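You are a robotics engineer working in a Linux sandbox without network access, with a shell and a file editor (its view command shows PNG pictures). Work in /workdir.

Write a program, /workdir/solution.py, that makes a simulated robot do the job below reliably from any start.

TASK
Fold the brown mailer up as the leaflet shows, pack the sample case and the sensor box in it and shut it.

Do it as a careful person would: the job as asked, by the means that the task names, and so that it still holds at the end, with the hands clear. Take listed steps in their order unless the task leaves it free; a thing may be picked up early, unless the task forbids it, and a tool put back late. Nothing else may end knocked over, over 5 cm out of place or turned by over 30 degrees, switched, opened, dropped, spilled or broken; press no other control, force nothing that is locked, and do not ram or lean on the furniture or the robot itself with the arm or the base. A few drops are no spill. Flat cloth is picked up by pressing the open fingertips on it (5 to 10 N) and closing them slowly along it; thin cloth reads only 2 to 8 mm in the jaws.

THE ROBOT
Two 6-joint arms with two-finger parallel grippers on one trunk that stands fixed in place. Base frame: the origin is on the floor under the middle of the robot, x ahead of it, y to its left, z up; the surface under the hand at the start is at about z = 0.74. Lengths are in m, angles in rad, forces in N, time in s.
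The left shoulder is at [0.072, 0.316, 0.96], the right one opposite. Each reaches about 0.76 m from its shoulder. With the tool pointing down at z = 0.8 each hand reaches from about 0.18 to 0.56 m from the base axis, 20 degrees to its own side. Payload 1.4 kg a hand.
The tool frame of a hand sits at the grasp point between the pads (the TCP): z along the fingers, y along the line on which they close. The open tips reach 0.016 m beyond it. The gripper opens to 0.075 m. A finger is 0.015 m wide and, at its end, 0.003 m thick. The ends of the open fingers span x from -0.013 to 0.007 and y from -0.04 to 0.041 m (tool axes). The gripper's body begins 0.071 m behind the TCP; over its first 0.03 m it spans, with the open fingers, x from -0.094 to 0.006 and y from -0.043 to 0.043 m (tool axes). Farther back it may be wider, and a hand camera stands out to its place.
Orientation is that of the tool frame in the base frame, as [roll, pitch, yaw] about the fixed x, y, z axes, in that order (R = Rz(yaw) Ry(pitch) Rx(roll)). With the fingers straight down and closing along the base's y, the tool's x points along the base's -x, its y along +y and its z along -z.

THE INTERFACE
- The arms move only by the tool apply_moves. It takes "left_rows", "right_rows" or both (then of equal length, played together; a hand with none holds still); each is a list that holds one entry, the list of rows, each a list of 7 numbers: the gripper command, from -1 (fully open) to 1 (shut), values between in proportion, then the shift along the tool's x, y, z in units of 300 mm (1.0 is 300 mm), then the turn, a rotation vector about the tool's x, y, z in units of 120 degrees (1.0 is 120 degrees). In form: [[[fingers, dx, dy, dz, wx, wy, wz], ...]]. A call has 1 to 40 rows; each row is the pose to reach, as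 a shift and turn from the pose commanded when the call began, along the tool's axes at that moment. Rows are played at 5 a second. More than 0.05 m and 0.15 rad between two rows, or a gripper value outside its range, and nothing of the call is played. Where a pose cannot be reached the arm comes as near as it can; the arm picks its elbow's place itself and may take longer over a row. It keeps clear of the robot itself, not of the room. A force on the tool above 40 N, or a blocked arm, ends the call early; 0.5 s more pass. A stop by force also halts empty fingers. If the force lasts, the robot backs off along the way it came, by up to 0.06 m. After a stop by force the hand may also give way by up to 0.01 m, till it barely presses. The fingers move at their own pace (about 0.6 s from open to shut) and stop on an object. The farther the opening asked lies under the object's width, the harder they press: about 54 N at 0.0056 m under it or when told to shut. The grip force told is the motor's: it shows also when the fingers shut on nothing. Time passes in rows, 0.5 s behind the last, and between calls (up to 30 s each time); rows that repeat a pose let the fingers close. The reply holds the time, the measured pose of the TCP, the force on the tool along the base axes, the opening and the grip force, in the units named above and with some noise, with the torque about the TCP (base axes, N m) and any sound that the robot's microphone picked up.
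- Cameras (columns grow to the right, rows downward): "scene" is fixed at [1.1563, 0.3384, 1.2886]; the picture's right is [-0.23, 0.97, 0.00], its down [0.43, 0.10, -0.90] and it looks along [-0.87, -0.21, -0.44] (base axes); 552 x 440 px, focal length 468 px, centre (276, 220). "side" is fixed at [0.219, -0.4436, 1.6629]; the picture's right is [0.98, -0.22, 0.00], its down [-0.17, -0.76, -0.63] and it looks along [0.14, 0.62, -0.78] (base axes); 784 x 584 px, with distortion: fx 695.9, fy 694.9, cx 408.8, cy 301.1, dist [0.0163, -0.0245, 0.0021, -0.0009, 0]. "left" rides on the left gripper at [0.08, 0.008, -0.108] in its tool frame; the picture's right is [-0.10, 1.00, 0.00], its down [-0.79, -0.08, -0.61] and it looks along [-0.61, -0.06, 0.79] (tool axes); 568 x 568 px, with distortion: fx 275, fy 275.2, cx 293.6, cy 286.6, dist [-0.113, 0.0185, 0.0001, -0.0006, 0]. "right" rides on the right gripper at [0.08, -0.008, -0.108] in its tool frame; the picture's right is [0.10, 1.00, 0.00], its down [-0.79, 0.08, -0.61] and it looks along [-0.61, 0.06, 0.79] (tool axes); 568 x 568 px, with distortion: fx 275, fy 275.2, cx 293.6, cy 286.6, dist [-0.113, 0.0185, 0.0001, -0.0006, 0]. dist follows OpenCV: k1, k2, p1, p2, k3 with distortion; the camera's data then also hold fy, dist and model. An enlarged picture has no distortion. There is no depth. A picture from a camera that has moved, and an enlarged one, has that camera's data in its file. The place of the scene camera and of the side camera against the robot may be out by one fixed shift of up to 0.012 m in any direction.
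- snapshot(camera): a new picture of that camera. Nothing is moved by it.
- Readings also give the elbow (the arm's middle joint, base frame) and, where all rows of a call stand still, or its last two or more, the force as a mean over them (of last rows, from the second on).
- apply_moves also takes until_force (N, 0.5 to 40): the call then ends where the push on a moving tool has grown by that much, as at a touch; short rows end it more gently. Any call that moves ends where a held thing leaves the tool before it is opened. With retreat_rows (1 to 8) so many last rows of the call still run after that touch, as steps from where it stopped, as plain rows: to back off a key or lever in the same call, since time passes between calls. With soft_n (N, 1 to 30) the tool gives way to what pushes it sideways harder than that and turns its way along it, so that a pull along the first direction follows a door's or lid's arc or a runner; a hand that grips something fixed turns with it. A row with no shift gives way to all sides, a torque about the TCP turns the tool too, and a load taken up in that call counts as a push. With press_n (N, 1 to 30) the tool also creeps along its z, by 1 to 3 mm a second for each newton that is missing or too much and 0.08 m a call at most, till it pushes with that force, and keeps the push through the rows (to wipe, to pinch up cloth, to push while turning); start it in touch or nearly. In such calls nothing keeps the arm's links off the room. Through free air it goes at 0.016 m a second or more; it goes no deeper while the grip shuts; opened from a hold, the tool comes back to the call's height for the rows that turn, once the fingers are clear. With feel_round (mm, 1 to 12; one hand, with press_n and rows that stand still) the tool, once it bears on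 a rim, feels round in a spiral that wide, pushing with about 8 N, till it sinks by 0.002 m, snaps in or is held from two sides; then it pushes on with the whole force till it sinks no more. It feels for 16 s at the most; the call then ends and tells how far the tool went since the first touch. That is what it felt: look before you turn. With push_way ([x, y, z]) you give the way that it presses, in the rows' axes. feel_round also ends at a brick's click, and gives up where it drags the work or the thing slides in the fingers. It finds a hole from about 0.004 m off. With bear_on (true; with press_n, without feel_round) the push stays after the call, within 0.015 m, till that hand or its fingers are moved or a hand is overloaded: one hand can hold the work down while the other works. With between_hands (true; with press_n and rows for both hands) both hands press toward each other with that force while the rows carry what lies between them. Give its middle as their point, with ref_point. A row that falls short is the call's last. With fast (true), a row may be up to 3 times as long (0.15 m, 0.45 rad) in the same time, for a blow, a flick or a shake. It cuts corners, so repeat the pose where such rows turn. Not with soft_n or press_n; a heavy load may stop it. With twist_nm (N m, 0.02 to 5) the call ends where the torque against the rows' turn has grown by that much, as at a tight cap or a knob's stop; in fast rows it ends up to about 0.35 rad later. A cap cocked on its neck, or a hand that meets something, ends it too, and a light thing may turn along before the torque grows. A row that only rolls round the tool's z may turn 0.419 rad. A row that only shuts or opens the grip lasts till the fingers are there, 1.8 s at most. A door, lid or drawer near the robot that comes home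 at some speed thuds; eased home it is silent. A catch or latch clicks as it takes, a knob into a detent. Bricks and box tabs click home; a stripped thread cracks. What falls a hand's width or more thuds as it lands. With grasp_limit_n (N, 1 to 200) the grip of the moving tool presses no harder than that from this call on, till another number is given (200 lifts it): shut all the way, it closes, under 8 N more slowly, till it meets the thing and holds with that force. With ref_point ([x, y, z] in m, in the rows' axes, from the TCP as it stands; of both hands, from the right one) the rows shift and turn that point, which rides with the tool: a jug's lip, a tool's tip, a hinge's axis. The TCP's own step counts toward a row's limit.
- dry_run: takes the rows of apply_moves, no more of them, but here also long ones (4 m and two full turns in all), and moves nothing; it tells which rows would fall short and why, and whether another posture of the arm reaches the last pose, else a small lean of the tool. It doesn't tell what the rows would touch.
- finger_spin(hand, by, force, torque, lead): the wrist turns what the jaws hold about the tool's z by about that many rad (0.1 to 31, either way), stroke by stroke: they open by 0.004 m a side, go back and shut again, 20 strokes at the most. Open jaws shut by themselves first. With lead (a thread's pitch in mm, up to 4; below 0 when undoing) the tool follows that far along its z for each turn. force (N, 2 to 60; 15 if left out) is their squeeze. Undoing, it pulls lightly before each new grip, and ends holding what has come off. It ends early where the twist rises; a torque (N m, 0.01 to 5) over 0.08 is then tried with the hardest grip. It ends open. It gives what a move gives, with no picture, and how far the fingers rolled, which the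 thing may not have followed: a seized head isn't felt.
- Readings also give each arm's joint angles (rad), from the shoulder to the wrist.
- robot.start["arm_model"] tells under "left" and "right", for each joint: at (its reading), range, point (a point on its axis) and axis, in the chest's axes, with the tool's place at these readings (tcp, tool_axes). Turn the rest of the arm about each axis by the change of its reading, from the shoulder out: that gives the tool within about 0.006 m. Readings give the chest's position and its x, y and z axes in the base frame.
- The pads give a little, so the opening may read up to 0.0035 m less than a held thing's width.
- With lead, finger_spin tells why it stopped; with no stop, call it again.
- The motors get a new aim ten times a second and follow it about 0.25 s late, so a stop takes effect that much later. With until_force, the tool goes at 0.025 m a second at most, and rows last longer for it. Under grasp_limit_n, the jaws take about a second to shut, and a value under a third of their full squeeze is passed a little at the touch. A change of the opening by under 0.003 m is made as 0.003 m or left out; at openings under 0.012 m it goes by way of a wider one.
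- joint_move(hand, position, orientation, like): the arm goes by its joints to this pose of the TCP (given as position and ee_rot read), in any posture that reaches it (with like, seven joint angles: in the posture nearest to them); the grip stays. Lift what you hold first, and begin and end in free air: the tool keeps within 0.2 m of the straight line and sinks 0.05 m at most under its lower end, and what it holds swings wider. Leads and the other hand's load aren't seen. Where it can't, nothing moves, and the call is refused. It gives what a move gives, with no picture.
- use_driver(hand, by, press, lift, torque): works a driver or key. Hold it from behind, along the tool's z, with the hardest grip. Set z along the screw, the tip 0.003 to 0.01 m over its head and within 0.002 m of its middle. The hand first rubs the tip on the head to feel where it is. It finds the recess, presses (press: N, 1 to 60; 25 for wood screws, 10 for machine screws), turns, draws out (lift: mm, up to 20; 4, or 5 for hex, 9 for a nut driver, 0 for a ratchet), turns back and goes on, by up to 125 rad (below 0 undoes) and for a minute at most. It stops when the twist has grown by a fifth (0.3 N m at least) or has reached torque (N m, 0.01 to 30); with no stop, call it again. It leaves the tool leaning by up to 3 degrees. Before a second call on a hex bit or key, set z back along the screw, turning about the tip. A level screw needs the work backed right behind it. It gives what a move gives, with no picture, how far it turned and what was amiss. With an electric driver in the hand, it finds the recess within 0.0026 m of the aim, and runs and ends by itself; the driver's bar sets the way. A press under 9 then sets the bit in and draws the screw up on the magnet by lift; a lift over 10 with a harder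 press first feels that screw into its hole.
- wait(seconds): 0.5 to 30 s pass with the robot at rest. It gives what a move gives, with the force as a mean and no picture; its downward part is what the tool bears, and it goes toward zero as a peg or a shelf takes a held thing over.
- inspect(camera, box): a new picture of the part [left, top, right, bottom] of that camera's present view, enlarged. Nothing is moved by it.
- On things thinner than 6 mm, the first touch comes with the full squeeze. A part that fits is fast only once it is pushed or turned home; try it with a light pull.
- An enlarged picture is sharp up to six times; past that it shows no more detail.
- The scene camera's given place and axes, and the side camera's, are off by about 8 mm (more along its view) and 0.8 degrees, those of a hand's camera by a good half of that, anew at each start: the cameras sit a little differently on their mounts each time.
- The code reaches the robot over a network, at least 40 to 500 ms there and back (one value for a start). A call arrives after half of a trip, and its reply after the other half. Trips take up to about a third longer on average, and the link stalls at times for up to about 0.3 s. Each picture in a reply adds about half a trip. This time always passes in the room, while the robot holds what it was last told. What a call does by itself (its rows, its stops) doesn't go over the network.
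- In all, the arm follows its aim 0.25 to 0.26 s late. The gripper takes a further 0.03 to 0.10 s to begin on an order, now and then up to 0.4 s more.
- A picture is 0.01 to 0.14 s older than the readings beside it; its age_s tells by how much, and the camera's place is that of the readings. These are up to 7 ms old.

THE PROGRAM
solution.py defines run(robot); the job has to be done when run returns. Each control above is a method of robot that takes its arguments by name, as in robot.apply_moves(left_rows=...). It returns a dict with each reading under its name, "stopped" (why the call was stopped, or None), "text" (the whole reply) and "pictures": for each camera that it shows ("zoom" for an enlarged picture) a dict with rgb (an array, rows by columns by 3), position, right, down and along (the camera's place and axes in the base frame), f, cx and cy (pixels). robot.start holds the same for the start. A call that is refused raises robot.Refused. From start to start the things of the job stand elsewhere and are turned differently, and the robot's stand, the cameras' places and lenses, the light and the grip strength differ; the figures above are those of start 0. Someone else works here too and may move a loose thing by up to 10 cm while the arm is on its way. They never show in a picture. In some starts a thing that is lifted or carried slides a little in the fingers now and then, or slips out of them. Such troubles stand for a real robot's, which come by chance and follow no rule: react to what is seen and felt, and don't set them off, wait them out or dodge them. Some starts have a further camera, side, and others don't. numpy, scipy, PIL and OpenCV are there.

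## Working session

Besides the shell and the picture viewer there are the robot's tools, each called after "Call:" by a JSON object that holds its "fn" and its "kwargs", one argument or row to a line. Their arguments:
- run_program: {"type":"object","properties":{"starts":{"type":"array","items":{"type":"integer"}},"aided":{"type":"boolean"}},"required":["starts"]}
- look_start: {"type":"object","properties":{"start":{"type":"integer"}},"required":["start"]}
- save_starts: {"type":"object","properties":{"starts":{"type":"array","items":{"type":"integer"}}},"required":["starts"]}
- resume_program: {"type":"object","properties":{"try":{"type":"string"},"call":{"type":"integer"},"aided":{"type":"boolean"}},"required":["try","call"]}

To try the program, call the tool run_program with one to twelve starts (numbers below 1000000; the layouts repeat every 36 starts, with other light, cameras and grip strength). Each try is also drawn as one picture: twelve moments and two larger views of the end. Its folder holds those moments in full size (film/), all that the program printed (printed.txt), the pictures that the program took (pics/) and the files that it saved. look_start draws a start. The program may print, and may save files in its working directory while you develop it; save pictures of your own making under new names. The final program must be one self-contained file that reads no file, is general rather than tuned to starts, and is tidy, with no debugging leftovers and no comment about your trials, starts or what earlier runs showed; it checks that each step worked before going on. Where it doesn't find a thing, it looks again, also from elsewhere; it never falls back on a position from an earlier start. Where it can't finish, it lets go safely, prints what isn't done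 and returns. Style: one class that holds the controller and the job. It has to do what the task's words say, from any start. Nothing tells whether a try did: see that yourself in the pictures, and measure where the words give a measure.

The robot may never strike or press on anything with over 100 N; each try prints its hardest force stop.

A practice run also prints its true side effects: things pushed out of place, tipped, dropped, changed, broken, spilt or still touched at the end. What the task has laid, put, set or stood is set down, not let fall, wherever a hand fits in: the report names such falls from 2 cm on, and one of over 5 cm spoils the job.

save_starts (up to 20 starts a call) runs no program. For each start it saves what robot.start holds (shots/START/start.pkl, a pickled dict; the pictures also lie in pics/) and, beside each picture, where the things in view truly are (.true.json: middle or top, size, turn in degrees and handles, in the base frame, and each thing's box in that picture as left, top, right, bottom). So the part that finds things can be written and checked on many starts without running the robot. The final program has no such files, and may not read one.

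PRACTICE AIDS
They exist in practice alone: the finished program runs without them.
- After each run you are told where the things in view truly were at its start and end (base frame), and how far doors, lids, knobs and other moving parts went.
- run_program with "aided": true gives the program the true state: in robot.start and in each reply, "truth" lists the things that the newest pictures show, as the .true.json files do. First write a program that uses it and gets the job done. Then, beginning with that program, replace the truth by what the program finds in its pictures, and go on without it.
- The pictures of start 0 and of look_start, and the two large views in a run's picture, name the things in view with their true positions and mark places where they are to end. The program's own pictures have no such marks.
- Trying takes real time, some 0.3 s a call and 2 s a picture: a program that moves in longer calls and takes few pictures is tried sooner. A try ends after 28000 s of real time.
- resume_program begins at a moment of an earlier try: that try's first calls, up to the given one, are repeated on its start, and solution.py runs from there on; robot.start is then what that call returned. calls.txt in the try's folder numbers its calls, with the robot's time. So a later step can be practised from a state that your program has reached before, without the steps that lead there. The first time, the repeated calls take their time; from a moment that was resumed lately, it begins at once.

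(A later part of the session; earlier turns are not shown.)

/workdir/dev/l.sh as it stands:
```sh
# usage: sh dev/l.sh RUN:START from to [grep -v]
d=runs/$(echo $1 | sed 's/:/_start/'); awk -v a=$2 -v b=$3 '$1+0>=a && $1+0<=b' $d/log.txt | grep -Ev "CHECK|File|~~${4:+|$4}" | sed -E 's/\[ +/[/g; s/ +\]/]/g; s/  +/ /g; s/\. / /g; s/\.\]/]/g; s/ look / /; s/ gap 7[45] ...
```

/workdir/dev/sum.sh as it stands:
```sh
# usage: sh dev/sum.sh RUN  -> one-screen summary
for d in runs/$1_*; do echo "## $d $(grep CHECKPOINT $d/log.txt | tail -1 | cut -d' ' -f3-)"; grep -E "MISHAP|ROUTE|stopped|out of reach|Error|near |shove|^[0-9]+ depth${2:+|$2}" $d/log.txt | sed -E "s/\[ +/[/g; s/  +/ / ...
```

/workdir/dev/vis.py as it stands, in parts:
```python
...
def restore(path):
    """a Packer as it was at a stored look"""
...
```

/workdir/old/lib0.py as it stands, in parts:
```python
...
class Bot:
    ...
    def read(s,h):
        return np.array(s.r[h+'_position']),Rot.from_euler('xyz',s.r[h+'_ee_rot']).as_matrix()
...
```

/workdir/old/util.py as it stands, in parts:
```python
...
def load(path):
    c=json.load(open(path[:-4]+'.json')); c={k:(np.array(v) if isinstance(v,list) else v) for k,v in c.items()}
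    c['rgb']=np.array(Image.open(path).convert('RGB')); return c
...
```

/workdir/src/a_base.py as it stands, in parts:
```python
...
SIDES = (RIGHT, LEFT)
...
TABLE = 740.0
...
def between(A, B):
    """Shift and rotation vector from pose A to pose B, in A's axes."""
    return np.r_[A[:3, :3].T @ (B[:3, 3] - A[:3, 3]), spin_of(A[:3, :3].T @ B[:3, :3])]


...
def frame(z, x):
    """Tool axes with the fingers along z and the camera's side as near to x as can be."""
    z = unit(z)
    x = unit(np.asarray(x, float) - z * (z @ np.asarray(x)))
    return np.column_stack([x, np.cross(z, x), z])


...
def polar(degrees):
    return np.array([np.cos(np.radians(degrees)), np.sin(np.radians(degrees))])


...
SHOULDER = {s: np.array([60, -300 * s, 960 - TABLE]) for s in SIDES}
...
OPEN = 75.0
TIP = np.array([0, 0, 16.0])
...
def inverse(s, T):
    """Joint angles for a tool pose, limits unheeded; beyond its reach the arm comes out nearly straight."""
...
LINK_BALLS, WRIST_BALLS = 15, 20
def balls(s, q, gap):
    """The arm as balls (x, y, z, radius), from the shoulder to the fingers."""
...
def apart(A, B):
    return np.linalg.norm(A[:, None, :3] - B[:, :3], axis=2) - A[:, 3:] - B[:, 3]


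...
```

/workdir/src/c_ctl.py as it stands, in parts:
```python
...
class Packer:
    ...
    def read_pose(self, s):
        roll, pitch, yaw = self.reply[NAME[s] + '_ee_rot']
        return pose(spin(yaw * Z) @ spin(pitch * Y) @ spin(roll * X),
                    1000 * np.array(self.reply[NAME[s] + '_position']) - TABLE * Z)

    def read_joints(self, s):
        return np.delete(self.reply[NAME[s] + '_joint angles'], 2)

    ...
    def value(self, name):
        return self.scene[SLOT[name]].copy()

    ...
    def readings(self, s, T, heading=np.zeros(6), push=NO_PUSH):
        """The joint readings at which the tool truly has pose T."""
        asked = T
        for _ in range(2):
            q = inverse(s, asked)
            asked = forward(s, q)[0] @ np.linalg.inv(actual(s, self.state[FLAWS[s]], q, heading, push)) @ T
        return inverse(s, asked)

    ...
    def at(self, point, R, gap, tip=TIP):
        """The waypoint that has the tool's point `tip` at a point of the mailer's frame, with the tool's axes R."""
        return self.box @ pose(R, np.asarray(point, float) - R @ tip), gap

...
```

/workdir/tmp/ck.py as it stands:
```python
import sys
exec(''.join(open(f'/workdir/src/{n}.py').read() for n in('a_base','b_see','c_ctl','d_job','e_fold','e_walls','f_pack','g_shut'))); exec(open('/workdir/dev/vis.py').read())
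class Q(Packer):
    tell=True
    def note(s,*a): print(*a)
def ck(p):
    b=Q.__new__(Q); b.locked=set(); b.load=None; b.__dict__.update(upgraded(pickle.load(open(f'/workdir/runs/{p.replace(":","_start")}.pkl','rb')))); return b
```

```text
truly, at the end (base frame, m): brown mailer middle [0.347, 0.297, 0.742], turned 155.0 degrees; sample case middle [0.289, 0.573, 0.749], turned -20.0 degrees; brown mailer inside top [0.345, 0.294, 0.743], turned 155.0 degrees; sensor box middle [0.457, -0.376, 0.75], turned 30.0 degrees; brown mailer front wall middle [0.389, 0.387, 0.742], turned to 0.0 degrees (shut 90.0, open 0.0); brown mailer back wall middle [0.304, 0.207, 0.742], turned to -0.0 degrees (shut 90.0, open 0.0); brown mailer left outer wall middle [0.474, 0.237, 0.742], turned to -0.0 degrees (shut 90.0, open 0.0); brown mailer left front ear middle [0.51, 0.328, 0.742], turned to 0.0 degrees (shut 90.0, open 0.0); brown mailer left wall top middle [0.507, 0.222, 0.742], turned to 0.0 degrees (shut 90.0, open 0.0); brown mailer left back ear middle [0.427, 0.151, 0.742], turned to 0.0 degrees (shut 90.0, open 0.0); brown mailer right outer wall middle [0.219, 0.357, 0.742], turned to -0.0 degrees (shut 90.0, open 0.0); brown mailer left inner wall middle [0.539, 0.207, 0.742], turned to 0.0 degrees (shut 90.0, open 0.0); brown mailer right front ear middle [0.266, 0.443, 0.742], turned to 0.0 degrees (shut 90.0, open 0.0); brown mailer right back ear middle [0.183, 0.266, 0.742], turned to 0.0 degrees (shut 90.0, open 0.0); brown mailer lid middle [0.263, 0.119, 0.742], turned to -0.0 degrees (shut 90.0, open 0.0); brown mailer right wall top middle [0.187, 0.372, 0.742], turned to 0.0 degrees (shut 90.0, open 0.0)
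truly, parts that move: brown mailer right front ear turns from 90 (shut) to 0 (open) degrees: -0 at the start, -0 to -0 on the way, 0 at the end; brown mailer right outer wall turns from 90 (shut) to 0 (open) degrees: -0 at the start, -0 to -0 on the way, -0 at the end; brown mailer right wall top turns from 90 (shut) to 0 (open) degrees: -0 at the start, -0 to -0 on the way, 0 at the end; brown mailer right inner wall turns from 90 (shut) to 0 (open) degrees: -0 at the start, -0 to -0 on the way, -0 at the end; brown mailer front wall turns from 90 (shut) to 0 (open) degrees: 0 at the start, 0 to 0 on the way, 0 at the end; brown mailer right back ear turns from 90 (shut) to 0 (open) degrees: 0 at the start, 0 to 0 on the way, 0 at the end; brown mailer back wall turns from 90 (shut) to 0 (open) degrees: -0 at the start, -0 to -0 on the way, -0 at the end; brown mailer left front ear turns from 90 (shut) to 0 (open) degrees: -0 at the start, -0 to -0 on the way, 0 at the end
Trying again to crease the blank: a hand met something: stopped in row 7 (right hand): the arm was blocked; the commanded pose is now the measured one.
Trying again to crease the blank: a hand met something: stopped in row 7 (right hand): the arm was blocked; the commanded pose is now the measured one.
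Trying again to crease the blank: a hand met something: stopped in row 7 (right hand): the arm was blocked; the commanded pose is now the measured one.
Trying again to crease the blank: a hand met something: stopped in row 7 (right hand): the arm was blocked; the commanded pose is now the measured one.
Trying again to crease the blank: a hand met something: stopped in row 7 (right hand): the arm was blocked; the commanded pose is now the measured one.
Stopped: a hand met something: stopped in row 7 (right hand): the arm was blocked; the commanded pose is now the measured one. Still to do: crease the blank, fold the mailer up, pack the things, shut the lid.

start 61: the program ran to its end; ended at 880 s after 405 calls; force stops 0; side effects: none; picture: runs/119_start61/film.png
truly, at the start (base frame, m): brown mailer middle [0.393, 0.061, 0.741], turned -12.0 degrees; sample case middle [0.237, 0.508, 0.749], turned 81.0 degrees; brown mailer inside top [0.394, 0.065, 0.743], turned -12.0 degrees; sensor box middle [0.397, -0.151, 0.75], turned 120.0 degrees; brown mailer left lid wing middle [0.315, 0.28, 0.741], turned to 0.0 degrees (shut 90.0, open 0.0); brown mailer left back ear middle [0.281, 0.184, 0.741], turned to 0.0 degrees (shut 90.0, open 0.0); brown mailer lid middle [0.433, 0.254, 0.741], turned to 0.0 degrees (shut 90.0, open 0.0); brown mailer back wall middle [0.413, 0.158, 0.741], turned to -0.0 degrees (shut 90.0, open 0.0); brown mailer left outer wall middle [0.255, 0.09, 0.741], turned to -0.0 degrees (shut 90.0, open 0.0); brown mailer left wall top middle [0.22, 0.097, 0.741], turned to 0.0 degrees (shut 90.0, open 0.0); brown mailer tuck flap middle [0.452, 0.346, 0.741], turned to -0.0 degrees (shut 90.0, open 0.0);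 brown mailer left inner wall middle [0.186, 0.104, 0.741], turned to -0.0 degrees (shut 90.0, open 0.0); brown mailer right lid wing middle [0.552, 0.23, 0.741], turned to 0.0 degrees (shut 90.0, open 0.0); brown mailer right back ear middle [0.545, 0.13, 0.741], turned to 0.0 degrees (shut 90.0, open 0.0); brown mailer left front ear middle [0.241, -0.007, 0.741], turned to -0.0 degrees (shut 90.0, open 0.0); brown mailer front wall middle [0.373, -0.035, 0.741], turned to 0.0 degrees (shut 90.0, open 0.0)
truly, at the end (base frame, m): brown mailer middle [0.403, -0.001, 0.741], turned -88.0 degrees; sample case middle [0.374, -0.004, 0.752], turned -88.0 degrees; brown mailer inside top [0.407, -0.001, 0.743], turned -88.0 degrees; sensor box middle [0.44, -0.002, 0.753], turned -87.0 degrees; brown mailer right wall top middle [0.406, -0.106, 0.806], turned to 93.1 degrees (shut 90.0, open 0.0); brown mailer left wall top middle [0.399, 0.104, 0.806], turned to 93.4 degrees (shut 90.0, open 0.0); brown mailer right outer wall middle [0.406, -0.109, 0.774], turned to 89.6 degrees (shut 90.0, open 0.0); brown mailer right front ear middle [0.369, -0.107, 0.773], turned to 89.6 degrees (shut 90.0, open 0.0); brown mailer left outer wall middle [0.399, 0.107, 0.774], turned to 89.6 degrees (shut 90.0, open 0.0); brown mailer right lid wing middle [0.406, -0.098, 0.78], turned to 89.1 degrees (shut 90.0, open 0.0); brown mailer right inner wall middle [0.406, -0.102, 0.774], turned to 86.3 degrees (shut 90.0, open 0.0); brown mailer left front ear middle [0.362, 0.103, 0.773], turned to 89.6 degrees (shut 90.0, open 0.0); brown mailer left lid wing middle [0.399, 0.096, 0.78], turned to 89.1 degrees (shut 90.0, open 0.0); brown mailer left inner wall middle [0.399, 0.1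, 0.774], turned to 86.0 degrees (shut 90.0, open 0.0); brown mailer right back ear middle [0.442, -0.105, 0.772], turned to 89.6 degrees (shut 90.0, open 0.0); brown mailer left back ear middle [0.435, 0.105, 0.772], turned to 89.6 degrees (shut 90.0, open 0.0)
truly, parts that move: brown mailer left lid wing turns from 90 (shut) to 0 (open) degrees: 0 at the start, -1.1 to 94.8 on the way, 89.1 at the end; brown mailer left back ear turns from 90 (shut) to 0 (open) degrees: 0 at the start, 0 to 133.1 on the way, 89.6 at the end; brown mailer lid turns from 90 (shut) to 0 (open) degrees: 0 at the start, -1.2 to 90.9 on the way, 90.9 at the end; brown mailer back wall turns from 90 (shut) to 0 (open) degrees: -0 at the start, -0.1 to 91.7 on the way, 91.2 at the end; brown mailer left outer wall turns from 90 (shut) to 0 (open) degrees: -0 at the start, -0 to 101.9 on the way, 89.6 at the end; brown mailer left wall top turns from 90 (shut) to 0 (open) degrees: 0 at the start, 0 to 99 on the way, 93.4 at the end; brown mailer tuck flap turns from 90 (shut) to 0 (open) degrees: -0 at the start, -0 to 125.8 on the way, 88.8 at the end; brown mailer left inner wall turns from 90 (shut) to 0 (open) degrees: -0 at the start, -0 to 110.7 on the way, 86 at the end
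The mailer is folded, packed and shut.

start 66: the program ran to its end; ended at 860 s after 421 calls; force stops 0; side effects: none; picture: runs/119_start66/film.png
truly, at the start (base frame, m): brown mailer middle [0.4, 0.117, 0.741], turned -84.0 degrees; sample case middle [0.614, 0.409, 0.749], turned 15.0 degrees; brown mailer inside top [0.404, 0.117, 0.743], turned -84.0 degrees; sensor box middle [0.606, -0.156, 0.75], turned -111.0 degrees; brown mailer left inner wall middle [0.377, 0.328, 0.741], turned to 0.0 degrees (shut 90.0, open 0.0); brown mailer left wall top middle [0.381, 0.293, 0.741], turned to 0.0 degrees (shut 90.0, open 0.0); brown mailer left front ear middle [0.288, 0.24, 0.741], turned to -0.0 degrees (shut 90.0, open 0.0); brown mailer left outer wall middle [0.385, 0.257, 0.741], turned to 0.0 degrees (shut 90.0, open 0.0); brown mailer right inner wall middle [0.423, -0.094, 0.741], turned to 0.0 degrees (shut 90.0, open 0.0); brown mailer right wall top middle [0.419, -0.059, 0.741], turned to 0.0 degrees (shut 90.0, open 0.0); brown mailer left back ear middle [0.483, 0.262, 0.741], turned to 0.0 degrees (shut 90.0, open 0.0); brown mailer right front ear middle [0.318, -0.028, 0.741], turned to -0.0 degrees (shut 90.0, open 0.0)
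truly, at the end (base frame, m): brown mailer middle [0.399, -0.008, 0.741], turned -87.0 degrees; sample case middle [0.369, -0.008, 0.752], turned -88.0 degrees; brown mailer inside top [0.403, -0.007, 0.743], turned -87.0 degrees; sensor box middle [0.437, -0.012, 0.753], turned -88.0 degrees; brown mailer right wall top middle [0.403, -0.113, 0.806], turned to 93.4 degrees (shut 90.0, open 0.0); brown mailer left wall top middle [0.394, 0.097, 0.806], turned to 93.1 degrees (shut 90.0, open 0.0); brown mailer right outer wall middle [0.404, -0.116, 0.774], turned to 89.6 degrees (shut 90.0, open 0.0); brown mailer right lid wing middle [0.403, -0.105, 0.78], turned to 89.1 degrees (shut 90.0, open 0.0); brown mailer right inner wall middle [0.403, -0.109, 0.774], turned to 86.0 degrees (shut 90.0, open 0.0); brown mailer right back ear middle [0.439, -0.111, 0.772], turned to 89.6 degrees (shut 90.0, open 0.0); brown mailer left outer wall middle [0.394, 0.101, 0.774], turned to 89.6 degrees (shut 90.0, open 0.0); brown mailer left lid wing middle [0.394, 0.09, 0.78], turned to 89.1 degrees (shut 90.0, open 0.0); brown mailer left front ear middle [0.357, 0.096, 0.773], turned to 89.6 degrees (shut 90.0, open 0.0); brown mailer left inner wall middle [0.394, 0.094, 0.774], turned to 86.3 degrees (shut 90.0, open 0.0); brown mailer left back ear middle [0.43, 0.099, 0.772], turned to 89.6 degrees (shut 90.0, open 0.0); brown mailer lid middle [0.399, -0.008, 0.804], turned to 90.9 degrees (shut 90.0, open 0.0)
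truly, parts that move: brown mailer left inner wall turns from 90 (shut) to 0 (open) degrees: 0 at the start, 0 to 107.8 on the way, 86.3 at the end; brown mailer left wall top turns from 90 (shut) to 0 (open) degrees: 0 at the start, 0 to 99.4 on the way, 93.1 at the end; brown mailer left front ear turns from 90 (shut) to 0 (open) degrees: -0 at the start, -0 to 131.2 on the way, 89.6 at the end; brown mailer left outer wall turns from 90 (shut) to 0 (open) degrees: 0 at the start, 0 to 102.7 on the way, 89.6 at the end; brown mailer right inner wall turns from 90 (shut) to 0 (open) degrees: 0 at the start, 0 to 109.2 on the way, 86 at the end; brown mailer right wall top turns from 90 (shut) to 0 (open) degrees: 0 at the start, 0 to 99.3 on the way, 93.4 at the end; brown mailer left back ear turns from 90 (shut) to 0 (open) degrees: 0 at the start, 0 to 128.1 on the way, 89.6 at the end; brown mailer right front ear turns from 90 (shut) to 0 (open) degrees: -0 at the start, -0 to 131.2 on the way, 89.6 at the end
The mailer is folded, packed and shut.

start 70: the program ran to its end; ended at 1263 s after 444 calls; force stops 0; side effects: none; picture: runs/119_start70/film.png
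truly, at the start (base frame, m): brown mailer middle [0.372, 0.141, 0.741], turned -177.0 degrees; sample case middle [0.402, 0.397, 0.749], turned -155.0 degrees; brown mailer inside top [0.372, 0.137, 0.743], turned -177.0 degrees; sensor box middle [0.594, -0.283, 0.75], turned 33.0 degrees; brown mailer tuck flap middle [0.388, -0.149, 0.741], turned to -0.0 degrees (shut 90.0, open 0.0); brown mailer right front ear middle [0.231, 0.231, 0.741], turned to -0.0 degrees (shut 90.0, open 0.0); brown mailer front wall middle [0.366, 0.24, 0.741], turned to 0.0 degrees (shut 90.0, open 0.0); brown mailer lid middle [0.383, -0.055, 0.741], turned to 0.0 degrees (shut 90.0, open 0.0); brown mailer right lid wing middle [0.262, -0.063, 0.741], turned to 0.0 degrees (shut 90.0, open 0.0)
truly, at the end (base frame, m): brown mailer middle [0.369, 0.045, 0.741], turned -162.0 degrees; sample case middle [0.402, 0.397, 0.749], turned -155.0 degrees; brown mailer inside top [0.37, 0.041, 0.743], turned -162.0 degrees; sensor box middle [0.456, -0.377, 0.75], turned 30.0 degrees; brown mailer tuck flap middle [0.457, -0.232, 0.741], turned to 0.0 degrees (shut 90.0, open 0.0); brown mailer right lid wing middle [0.313, -0.181, 0.742], turned to 0.0 degrees (shut 90.0, open 0.0); brown mailer left front ear middle [0.467, 0.179, 0.742], turned to -0.0 degrees (shut 90.0, open 0.0); brown mailer lid middle [0.429, -0.142, 0.742], turned to -0.0 degrees (shut 90.0, open 0.0); brown mailer front wall middle [0.338, 0.139, 0.742], turned to 0.1 degrees (shut 90.0, open 0.0); brown mailer right back ear middle [0.271, -0.089, 0.751], turned to 18.6 degrees (shut 90.0, open 0.0); brown mailer left outer wall middle [0.503, 0.088, 0.742], turned to 0.0 degrees (shut 90.0, open 0.0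); brown mailer back wall middle [0.399, -0.05, 0.742], turned to 0.0 degrees (shut 90.0, open 0.0); brown mailer left lid wing middle [0.545, -0.107, 0.742], turned to -0.0 degrees (shut 90.0, open 0.0); brown mailer left wall top middle [0.537, 0.099, 0.742], turned to -0.0 degrees (shut 90.0, open 0.0); brown mailer right front ear middle [0.21, 0.097, 0.742], turned to 0.0 degrees (shut 90.0, open 0.0); brown mailer left inner wall middle [0.571, 0.11, 0.742], turned to -0.0 degrees (shut 90.0, open 0.0)
truly, parts that move: brown mailer tuck flap turns from 90 (shut) to 0 (open) degrees: -0 at the start, -0 to -0 on the way, 0 at the end; brown mailer right front ear turns from 90 (shut) to 0 (open) degrees: -0 at the start, -0 to -0 on the way, 0 at the end; brown mailer front wall turns from 90 (shut) to 0 (open) degrees: 0 at the start, 0 to 0.1 on the way, 0.1 at the end; brown mailer lid turns from 90 (shut) to 0 (open) degrees: 0 at the start, 0 to 0 on the way, -0 at the end; brown mailer right lid wing turns from 90 (shut) to 0 (open) degrees: 0 at the start, 0 to 0 on the way, 0 at the end; brown mailer left lid wing turns from 90 (shut) to 0 (open) degrees: 0 at the start, 0 to 0 on the way, -0 at the end; brown mailer back wall turns from 90 (shut) to 0 (open) degrees: -0 at the start, -0 to -0 on the way, 0 at the end; brown mailer right back ear turns from 90 (shut) to 0 (open) degrees: 0 at the start, 0 to 43.8 on the way, 18.6 at the end
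Trying again to crease the blank: the back ear does not stay up.
Trying again to crease the blank: the back ear does not stay up.
Trying again to crease the blank: the back ear does not stay up.
Trying again to crease the blank: the back ear does not stay up.
Trying again to crease the blank: the back ear does not stay up.
Stopped: the back ear does not stay up. Still to do: crease the blank, fold the mailer up, pack the things, shut the lid.

start 75: the program ran to its end; ended at 888 s after 407 calls; force stops 0; side effects: none; picture: runs/119_start75/film.png
truly, at the start (base frame, m): brown mailer middle [0.397, 0.145, 0.741], turned 21.0 degrees; sample case middle [0.482, 0.516, 0.749], turned 35.0 degrees; brown mailer inside top [0.396, 0.148, 0.743], turned 21.0 degrees; sensor box middle [0.437, -0.248, 0.75], turned -94.0 degrees; brown mailer tuck flap middle [0.292, 0.415, 0.741], turned to -0.0 degrees (shut 90.0, open 0.0); brown mailer lid middle [0.326, 0.328, 0.741], turned to 0.0 degrees (shut 90.0, open 0.0); brown mailer left lid wing middle [0.212, 0.285, 0.741], turned to 0.0 degrees (shut 90.0, open 0.0); brown mailer right lid wing middle [0.438, 0.373, 0.741], turned to 0.0 degrees (shut 90.0, open 0.0); brown mailer back wall middle [0.361, 0.237, 0.741], turned to -0.0 degrees (shut 90.0, open 0.0); brown mailer left back ear middle [0.236, 0.187, 0.741], turned to 0.0 degrees (shut 90.0, open 0.0); brown mailer left front ear middle [0.307, 0.004, 0.741], turned to -0.0 degrees (shut 90.0, open 0.0)
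truly, at the end (base frame, m): brown mailer middle [0.403, -0.005, 0.741], turned -89.0 degrees; sample case middle [0.375, -0.007, 0.752], turned -89.0 degrees; brown mailer inside top [0.407, -0.004, 0.743], turned -89.0 degrees; brown mailer right wall top middle [0.405, -0.11, 0.806], turned to 93.4 degrees (shut 90.0, open 0.0); brown mailer left wall top middle [0.401, 0.101, 0.806], turned to 93.1 degrees (shut 90.0, open 0.0); brown mailer right outer wall middle [0.405, -0.113, 0.774], turned to 89.6 degrees (shut 90.0, open 0.0); brown mailer right front ear middle [0.368, -0.11, 0.773], turned to 89.6 degrees (shut 90.0, open 0.0); brown mailer right lid wing middle [0.405, -0.102, 0.78], turned to 89.1 degrees (shut 90.0, open 0.0); brown mailer right inner wall middle [0.405, -0.106, 0.774], turned to 86.0 degrees (shut 90.0, open 0.0); brown mailer left outer wall middle [0.401, 0.104, 0.774], turned to 89.6 degrees (shut 90.0, open 0.0); brown mailer left front ear middle [0.364, 0.1, 0.773], turned to 89.6 degrees (shut 90.0, open 0.0); brown mailer left lid wing middle [0.401, 0.093, 0.78], turned to 89.1 degrees (shut 90.0, open 0.0); brown mailer left inner wall middle [0.401, 0.097, 0.774], turned to 86.2 degrees (shut 90.0, open 0.0); brown mailer right back ear middle [0.441, -0.109, 0.772], turned to 89.6 degrees (shut 90.0, open 0.0); brown mailer left back ear middle [0.437, 0.101, 0.772], turned to 89.6 degrees (shut 90.0, open 0.0); brown mailer lid middle [0.404, -0.005, 0.804], turned to 90.9 degrees (shut 90.0, open 0.0)
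truly, parts that move: brown mailer tuck flap turns from 90 (shut) to 0 (open) degrees: -0 at the start, -0.7 to 129.4 on the way, 88.8 at the end; brown mailer lid turns from 90 (shut) to 0 (open) degrees: 0 at the start, -1.5 to 90.9 on the way, 90.9 at the end; brown mailer left lid wing turns from 90 (shut) to 0 (open) degrees: 0 at the start, 0 to 94.7 on the way, 89.1 at the end; brown mailer right lid wing turns from 90 (shut) to 0 (open) degrees: 0 at the start, 0 to 92.5 on the way, 89.1 at the end; brown mailer back wall turns from 90 (shut) to 0 (open) degrees: -0 at the start, -0 to 92 on the way, 91.2 at the end; brown mailer left back ear turns from 90 (shut) to 0 (open) degrees: 0 at the start, 0 to 127.7 on the way, 89.6 at the end; brown mailer left front ear turns from 90 (shut) to 0 (open) degrees: -0 at the start, -0 to 131.7 on the way, 89.6 at the end; brown mailer front wall turns from 90 (shut) to 0 (open) degrees: 0 at the start, -1.2 to 92 on the way, 89.2 at the end
The mailer is folded, packed and shut.
```

```bash
cd /workdir; W=170 H=7 sh dev/sum.sh 119 "ANEW|STOP"
```

```text
## runs/119_start104 work t 975.7 real 1434 cpu 258
34 depth 744.0
228 > stopped in row 6 (right hand): the force on the tool passed its limit at 47 N (the readings are from after the stop); the commanded pose is now the measured one
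228 STOP of 6 r last [-7.2 38. 137.7 -12.4 50.9 4.9] read [-11.5 31. 136.6 -1.2 47. 5.8] off [9.9 -18.3 35.1]
228 MISHAP a hand met something: stopped in row 6 (right hand): the force on the tool passed its limit at 47 N (the readings are from after the stop); the commanded pose 
301 > stopped in row 6 (right hand): the force on the tool passed its limit at 48 N (the readings are from after the stop); the commanded pose is now the measured one
301 STOP of 6 r last [-9.1 38. 137.4 -10.3 50.3 2.3] read [-12.8 30.5 136.1 1.4 47.7 2.3] off [10. -17.5 35.3]
301 MISHAP a hand met something: stopped in row 6 (right hand): the force on the tool passed its limit at 48 N (the readings are from after the stop); the commanded pose 
## runs/119_start44 work t 1000.1 real 1326 cpu 126
34 depth 832.0
71 > stopped in row 7 (right hand): the arm was blocked (hand on something outside); the commanded pose is now the measured one
71 STOP of 4 r last [36. 82.3 53.2 34.7 87.2 39.6] read [36.4 72.8 48.1 22.2 82.1 41.6] off [119.2 -137.4 29.8]
71 MISHAP a hand met something: stopped in row 7 (right hand): the arm was blocked (hand on something outside); the commanded pose is now the measured one [crease_blank, 
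124 ANEW right [7.2 9.8 -13.6]
## runs/119_start45 work t 849.1 real 1182 cpu 44
34 depth 800.0
## runs/119_start53 work t 719.3 real 993 cpu 215
34 depth 752.0
37 sensor box near [645.3 -245. -132.2] 1.06
196 > right hand out of reach, approached as far as the arm can: row 5 (row 5: the arm would meet the robots body; short by 0.01 m and 0.017 rad)
203 MISHAP the fingers missed the card [fold_tray, f, stand_walls, raise_front, check_pinch]
208 ANEW right [0.3 -6.9 13.9]
235 > right hand out of reach, approached as far as the arm can: row 4 (row 4: the arm would meet the robots body; short by 0.004 m and 0.017 rad)
242 MISHAP the fingers missed the card [fold_tray, f, stand_walls, raise_front, check_pinch]
## runs/119_start58 work t 1035.3 real 1391 cpu 104
34 depth 768.0
203 MISHAP the mailer is not where it was [fold_tray, f, stand_walls, raise_front, sight]
## runs/119_start59 work t 611.1 real 772 cpu 252
34 depth 704.0
51 > stopped in row 7 (right hand): the arm was blocked; the commanded pose is now the measured one
51 STOP of 4 r last [57.9 87.9 48.1 35. 86.4 100.7] read [58.2 78.4 44.6 18. 80.1 103.5] off [-71.4 -184.1 36.9]
51 MISHAP a hand met something: stopped in row 7 (right hand): the arm was blocked; the commanded pose is now the measured one [crease_blank, place_blank, crease, bear_do
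79 > stopped in row 7 (right hand): the arm was blocked; the commanded pose is now the measured one
79 STOP of 4 r last [58.1 86.5 51. 33.5 86.7 102.3] read [58.4 76.6 48. 17.1 80.9 103.8] off [-70.8 -181.1 40. ]
79 MISHAP a hand met something: stopped in row 7 (right hand): the arm was blocked; the commanded pose is now the measured one [crease_blank, place_blank, crease, bear_do
## runs/119_start61 work t 878.6 real 1228 cpu 75
34 depth 712.0
## runs/119_start66 work t 858.8 real 1164 cpu 52
34 depth 792.0
## runs/119_start70 work t 1263.0 real 1930 cpu 672
34 depth 712.0
45 shove [371.7 141.5 -176.8]
50 shoved l err [4.7 -12.6 1.6] gap 0.0 box[366. 49. -163.]
71 > right hand out of reach, approached as far as the arm can: row 7 (row 7: the arm would meet the robots body; short by 0.005 m and 0.017 rad)
78 ANEW right [16.8 1.5 10.5]
86 > right hand out of reach, approached as far as the arm can: row 6 (row 6: the arm would meet the robots body; short by 0.005 m and 0.017 rad)
93 ANEW right [15.2 2.6 10.6]
## runs/119_start75 work t 886.7 real 1231 cpu 70
34 depth 712.0
```

```bash
cd /workdir; W=150 sh dev/l.sh 119:53 188 204; echo; W=150 sh dev/l.sh 119:70 52 80;  echo; W=150 sh dev/l.sh 119:104 200 228; echo;  W=150 sh dev/l.sh 119:58 192 204
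```

```text
189 r 0.75 d[2.6 -8 -0.3] box[393.2 3.2 -89.1] e[1.2 2.2 -0.1] front=16(1.0) rfe=90!65(0.6) ro=38(0.4) lr=7!4(-) li=7!11(0.8)
189 == stand_walls
195 r 0.73 d[-0.5 -0.5 -0.3] box[393.7 2.8 -89] e[1.7 1.8 -0] rfe=90!65(0.5) li=7!11(-)
195 TIGHT ['right'] {'body': 3}
196 > right hand out of reach, approached as far as the arm can: row 5 (row 5: the arm would meet the robot's body; short by 0.01 m and 0.017 rad)
199 swept r err [-16.6 16.8 37.6] box[392 1 -89] rfe:65 lo:46 lr:4 li:11
201 swept r err [-16.6 25.8 45] rfe:65 lo:46 lr:4 li:11
203 pinch r err [-9.5 22.4 34.9] gap 0.0 rfe:65 lo:46 lr:4 li:11
203 MISHAP the fingers missed the card ['f', 'fold_tray', 'f', 'stand_walls', 'raise_front', 'check_pinch']

56 r 0.96 d[-0 -3.7 -0.1] box[365.4 46.2 -161.9] e[-1.6 0.2 0.1] sampl[402.5 397.1 -155.2](0.7)e[0.5 0.1 -0.2]
57 l 0.96 d[1 0.5 0.6] box[366 46.7 -162.1] e[-1 0.7 -0.1] sampl[400.5 393.8 -155.3](0.8)e[-1.5 -3.2 -0.3]
57 haul ('back ear', 1) 1 85 13 13
60 l 0.89 d[-0.4 -0.9 -0.4] box[365.8 46.4 -162.1] e[-1.2 0.4 -0.1]
65 r 0.87 d[0.7 0.5 -0.4] box[365.9 47 -162] e[-1.1 1 0]
67 ease r err [10.4 2.3 1.5] box[367 46 -162]
68 lift r err [0.3 2.2 -1]
69 bend r err [2.3 2 -1.3] rbe:19
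70 pried r err [5.4 2.3 -1.7] rbe:44
70 TIGHT ['right'] {'body': 7}
71 > right hand out of reach, approached as far as the arm can: row 7 (row 7: the arm would meet the robot's body; short by 0.005 m and 0.017 rad)
71 set r err [14.5 1.2 12.4] rbe:19
72 swept r err [14.9 2.4 7.3] rbe:19
74 r 0.91 d[1.1 -0.6 -0.8] box[366.3 46.1 -162] e[-0.7 0.1 -0] rbe=21(0.9)
78 ANEW right [16.8 1.5 10.5]
80 l 0.89 d[-0 -0.6 -0.2] box[366.5 45.8 -162.1] e[-0.5 -0.2 -0.1]

204 hauled r err [-1.1 7 9.6] gap 2.5 box[375 -3 -89] front:90 rfe:72 ro:8 rr:4 ri:15 lfe:86 lo:42 li:10
206 l 0.73 d[-5.7 -10.3 -0] box[375.8 -5.4 -89.3] e[0.8 -1.4 -0.3] front=90(0.8) rfe=84!72(-) ro=40!7(-) rr=9!4(-) ri=5!15(-) lfe=86(-) lbe=63(-) lo=4
212 press l err [0.3 3.1 4.4] gap 67.5 rfe:72 ro:2 rr:4 ri:15 lfe:91 lo:35 li:10
216 r 0.69 d[2.2 -0.1 0.1] box[375.1 -3.9 -89] e[0.1 0.1 0] rfe=76!72(0.3) ro=2(1.0) rr=9!4(-) lfe=86!91(-) lo=45!35(0.9) li=7!10(-)
218 pinch r err [0.6 -1.7 -0.4] gap 2.0 rfe:71 rbe:75 rr:4 lfe:91 lo:35 li:10
219 top r err [1.4 -2.8 -0.8] gap 2.0 back:92 rfe:71 rbe:91 rr:4 lfe:91 lbe:88 lo:35
220 both l err [-0.9 4.5 1.1] gap 67.8 back:92 rfe:68 rbe:91 rr:4 lbe:88 lo:36 li:10
224 r 0.73 d[-1.9 3.1 0.1] box[374.8 -5.8 -90.1] e[0.8 -1.8 -0.1] back=88(1.0) rfe=63(0.7) rbe=75!66(0.4) lbe=89(-) lo=43!36(1.0) li=7!10(-)
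224 == latch 1
226 r 0.86 d[1.8 0.8 -0] box[375.7 -4 -90.6] e[1.7 -0 -0.6] rbe=68(1.0) ro=4(1.0) rr=10!4(-) ri=6!15(0.8) lo=44!36(-) li=7!10(-)
228 > stopped in row 6 (right hand): the force on the tool passed its limit at 47 N (the readings are from after the stop); the commanded pose is now 
228 STOP of 6 r last [-7.2 38 137.7 -12.4 50.9 4.9] read [-11.5 31 136.6 -1.2 47 5.8] off [9.9 -18.3 35.1]
228 MISHAP a hand met something: stopped in row 6 (right hand): the force on the tool passed its limit at 47 N (the readings are from after the stop);

197 r 0.76 d[0.9 -2.1 0.3] box[391.8 1 -89.9] e[0.8 -2 0.1] front=19(1.0) rfe=53!67(0.9) rr=30!5(0.7) li=6!11(0.9)
197 == stand_walls
198 TIGHT ['right'] {'limit': 9}
203 r 0.49 d[1.9 -0.2 -0.1] box[391.6 3.2 -89.6] e[0.6 0.2 0.4] rfe=65(0.8) ro=38!42(0.3) rr=24!5(0.0) ri=10(0.3) lfe=68(0.9) lo=51!47(-) li=6!11(-)
203 MISHAP the mailer is not where it was ['f', 'fold_tray', 'f', 'stand_walls', 'raise_front', 'sight']
```

```bash
cd /workdir; W=190 sh dev/l.sh 119:104 172 204 | cut -c1-170; cat runs/119_*/log.txt | awk '$2=="look"{print int($4*20)/20}' | sort | uniq -c | tr '\n' ';'
```

```text
172 top r err [-2.4 5.2 7.6] gap 2.0 box[394 6 -90] front:40 rfe:83 ro:38 rr:5 ri:15 lo:46 li:11
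178 r 0.78 d[4.5 -4.8 0.2] box[394.3 4.6 -89.9] e[1.3 -1.4 0.1] front=19(1.0) rfe=49!56(0.7) ro=39(0.6) rr=11!5(0.7) ri=4!15(0.8) lfe=64(0.9) li=6!11(0.9)
178 == stand_walls
178 TIGHT ['left'] {'limit': 9}
184 r 0.68 d[1.6 0.1 -0.2] box[393.8 6.4 -89.6] e[0.8 0.4 0.4] rfe=56(0.7) rr=9!5(-) ri=5!15(-) lfe=67(0.9) lo=50!46(-) li=6!11(-)
188 swept r err [2.4 -14.3 -5.3] front:30 rr:5 ri:15 lo:46 li:11
190 swept r err [4 -7.5 -2.6] box[402 7 -87] front:51 rr:5 ri:15 lo:47 li:10
192 pinch r err [4.1 10.8 5] gap 2.5 box[405 6 -86] front:61 ro:36 rr:4 ri:15 lo:45 li:10
194 up r err [-0.3 12 8.1] gap 2.5 front:87 rfe:73 ro:16 rr:4 ri:15 lfe:84 lo:42 li:10
199 hauled r err [-1.6 14.7 9.9] gap 2.5 box[382 -1 -89] front:87 rfe:73 ro:16 rr:4 ri:15 lfe:84 lo:42 li:10
204 hauled r err [-1.1 7 9.6] gap 2.5 box[375 -3 -89] front:90 rfe:72 ro:8 rr:4 ri:15 lfe:86 lo:42 li:10
     23 0;      1 0.15;      1 0.35;      1 0.45;      1 0.55;     11 0.6;     24 0.65;     24 0.7;     62 0.75;     77 0.8;     96 0.85;    218 0.9;    102 0.95;      1 1;
```

```bash
cd /workdir; cat > tmp/t2.py <<'Q'
exec(open('tmp/ck.py').read())
np.set_printoptions(precision=0,suppress=True,linewidth=200)
# holder offsets seen in looks
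R=[]
for f in glob.glob('runs/119_*/looks/*.pkl')+glob.glob('runs/113_*/looks/*.pkl'):
    d=pickle.load(open(f,'rb')); b=Q.__new__(Q); b.reply=d['reply']
    for s in SIDES:
        if np.linalg.norm(d['push'][s])>10: R.append((np.linalg.norm(between(b.read_pose(s),d['sent'][s])[:3]),np.linalg.norm(d['push'][s]),np.degrees(abs(inverse(s,d['sent'][s])-b.read_joints(s))).max(),f[5:-15]))
R.sort(reverse=True); print(len(R),np.percentile([r[0] for r in R],[10,50,90,97,100])); print([(round(a),round(b),round(c),d) for a,b,c,d in R[:24:2]])
Q
python3 tmp/t2.py; grep -h -B1 "would meet" runs/1[01]*/log.txt | grep -v "^--" | cut -c1-150 | awk '!s[$2 $3 $4 $5 $6 $NF]++' | head -20; grep -h "TIGHT.*body" runs/11[39]*/log.txt | sed -E "s/.*'body': (-?[0-9]+).*/\1/" | sort -n | uniq -c | tr '\n' ';'
```

```text
348 [ 85.  99. 113. 129. 150.]
[(150, 21, 9, '119_start44'), (149, 21, 9, '119_start44'), (133, 21, 10, '119_start104'), (130, 22, 14, '113_start104'), (130, 28, 12, '119_start53'), (129, 28, 12, '119_start53'), (129, 28, 12, '119_start53'), (128, 26, 17, '119_start66'), (127, 26, 18, '113_start49'), (126, 26, 17, '119_start45'), (126, 26, 17, '119_start75'), (123, 26, 18, '119_start58')]
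444 TIGHT ['right'] {'arms': -46}
445    > right hand out of reach, approached as far as the arm can: row 5 (row 5: the arm would meet the other arm; short by 0.004 m and 0.07 rad)
541 TIGHT ['right'] {'body': -12}
579 TIGHT ['right'] {'body': -64, 'limit': 10}
581 TIGHT ['right'] {'body': -63}
582 TIGHT ['right'] {'body': -61, 'limit': 9}
583 TIGHT ['right'] {'body': -60, 'limit': 9}
586 TIGHT ['right'] {'body': -57}
332 look r 0.78 d[ 1.9 -0.4 -0. ] box[369.6 -10.5 -89.3] e[ 0.6  1.5 -0.3] rbe=65(0.7) ri=6!14(-)
195 TIGHT ['right'] {'body': 3}
70 TIGHT ['right'] {'body': 7}
100 TIGHT ['right'] {'body': 8}
150 TIGHT ['right'] {'body': 6}
172 TIGHT ['right'] {'body': 4}
229 TIGHT ['right'] {'body': 5}
414 TIGHT ['right'] {'body': 9}
      2 -3;      9 3;      1 4;      8 5;     11 6;      7 7;     10 8;      4 9;      1 10;
```

```bash
cd /workdir; cat > tmp/t3.py <<'Q'
exec(open('tmp/ck.py').read())
np.set_printoptions(precision=0,suppress=True,linewidth=200)
def detail(s,q,gap):
    arm=balls(s,q,gap); outer = arm[LINK_BALLS:]
    d = np.c_[outer[:, 0] - 160, abs(outer[:, 1]) - 450, abs(outer[:, 2] + TABLE - 835) - 42]
    beam = np.linalg.norm(np.maximum(d, 0), axis=1) + np.minimum(d.max(1), 0) - outer[:, 3]
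    own = np.vstack([arm[:5], np.r_[SHOULDER[s] - 70 * Z, 50], np.r_[SHOULDER[s] - 30 * Z, 50]])
    return f'beam {beam.min():.0f}@{beam.argmin()+LINK_BALLS}{outer[beam.argmin()]} own {apart(own, arm[WRIST_BALLS:]).min():.0f}'
for st in (53,58,104,45,61,66,75,44):
    L=open(f'runs/119_start{st}/log.txt').read().split('\n'); i=[k for k,l in enumerate(L) if '== stand_walls' in l][0]; n=[int(l.split()[0]) for l in L[i:] if ' look r' in l][0]
    c,h,p=restore(f'runs/119_start{st}/looks/{n:04d}.pkl'); c.state=c.d['after']; self=c
    def arc(angle, radius, tilt, z):
            (cos, sin), (ahead, out) = polar(angle), polar(tilt)
            R = frame((-0.27, out, -ahead), X)
            return self.at((72, -66.5 - radius * cos, radius * sin + z), R, OPEN, TIP - np.sign(R[1, 1]) * OPEN / 2 * Y)
    for w in (arc(0,72,25,25),arc(0,70,25,6)):
        print(st,c.value('mailer'),detail(1,inverse(1,w[0]),75),'| read',detail(1,c.readings(1,w[0]),75))
Q
python3 tmp/t3.py; grep -h "TIGHT.*body" runs/119*/log.txt | head -0; for s in 53 58 104 45 61 66 75 44; do echo -n "$s: "; grep -h "TIGHT.*body" runs/119_start$s/log.txt | sed -E "s/TIGHT \['(.).*'body': (-?[0-9]+).*/\1\2/" | tr '\n' ';'; echo; done
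```

```text
53 [394.   3. -89.] beam 31@58[204. -11. 106.  13.] own 148 | read beam 6@58[179.  23. 133.  13.] own 137
53 [394.   3. -89.] beam 33@58[206. -11.  87.  13.] own 152 | read beam 8@58[181.  23. 114.  13.] own 141
58 [392.   3. -90.] beam 29@58[202.  -9. 106.  13.] own 146 | read beam 31@58[204. -11. 107.  13.] own 146
58 [392.   3. -90.] beam 31@58[204.  -9.  87.  13.] own 149 | read beam 33@58[206. -11.  87.  13.] own 150
104 [394.   6. -90.] beam 31@58[204.  -6. 106.  13.] own 149 | read beam 30@58[203.  -1. 103.  13.] own 156
104 [394.   6. -90.] beam 33@58[206.  -6.  87.  13.] own 153 | read beam 32@58[205.  -1.  83.  13.] own 159
45 [395.   2. -90.] beam 32@58[205. -10. 106.  13.] own 148 | read beam 25@58[198.  -5. 108.  13.] own 156
45 [395.   2. -90.] beam 34@58[207. -10.  87.  13.] own 151 | read beam 27@58[200.  -5.  88.  13.] own 158
61 [397.   9. -89.] beam 34@58[207.  -5. 106.  13.] own 154 | read beam 34@58[207.   1. 107.  13.] own 165
61 [397.   9. -89.] beam 36@58[209.  -5.  87.  13.] own 157 | read beam 35@58[208.   1.  88.  13.] own 167
66 [394.   7. -90.] beam 32@58[205.  -5. 106.  13.] own 150 | read beam 21@58[194.   7. 117.  13.] own 143
66 [394.   7. -90.] beam 34@58[207.  -5.  87.  13.] own 153 | read beam 23@58[196.   8.  98.  13.] own 147
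75 [393.   5. -90.] beam 30@58[203.  -7. 106.  13.] own 147 | read beam 25@58[198.  -1. 112.  13.] own 149
75 [393.   5. -90.] beam 32@58[205.  -7.  87.  13.] own 151 | read beam 27@58[200.  -1.  93.  13.] own 152
44 [389.   7. -91.] beam 27@58[200.  -2. 106.  13.] own 145 | read beam 26@58[199. -11. 103.  13.] own 153
44 [389.   7. -91.] beam 29@58[202.  -2.  87.  13.] own 148 | read beam 28@58[201. -10.  84.  13.] own 156
53: 86 r3;87 r9;91 r6;92 r8;180 r-3;181 r-3;195 r3;234 r3;271 r3;308 r3;
58: 
104: 169 r9;
45: 188 r8;
61: 
66: 188 r3;
75: 178 r9;
44: 247 r10;
```

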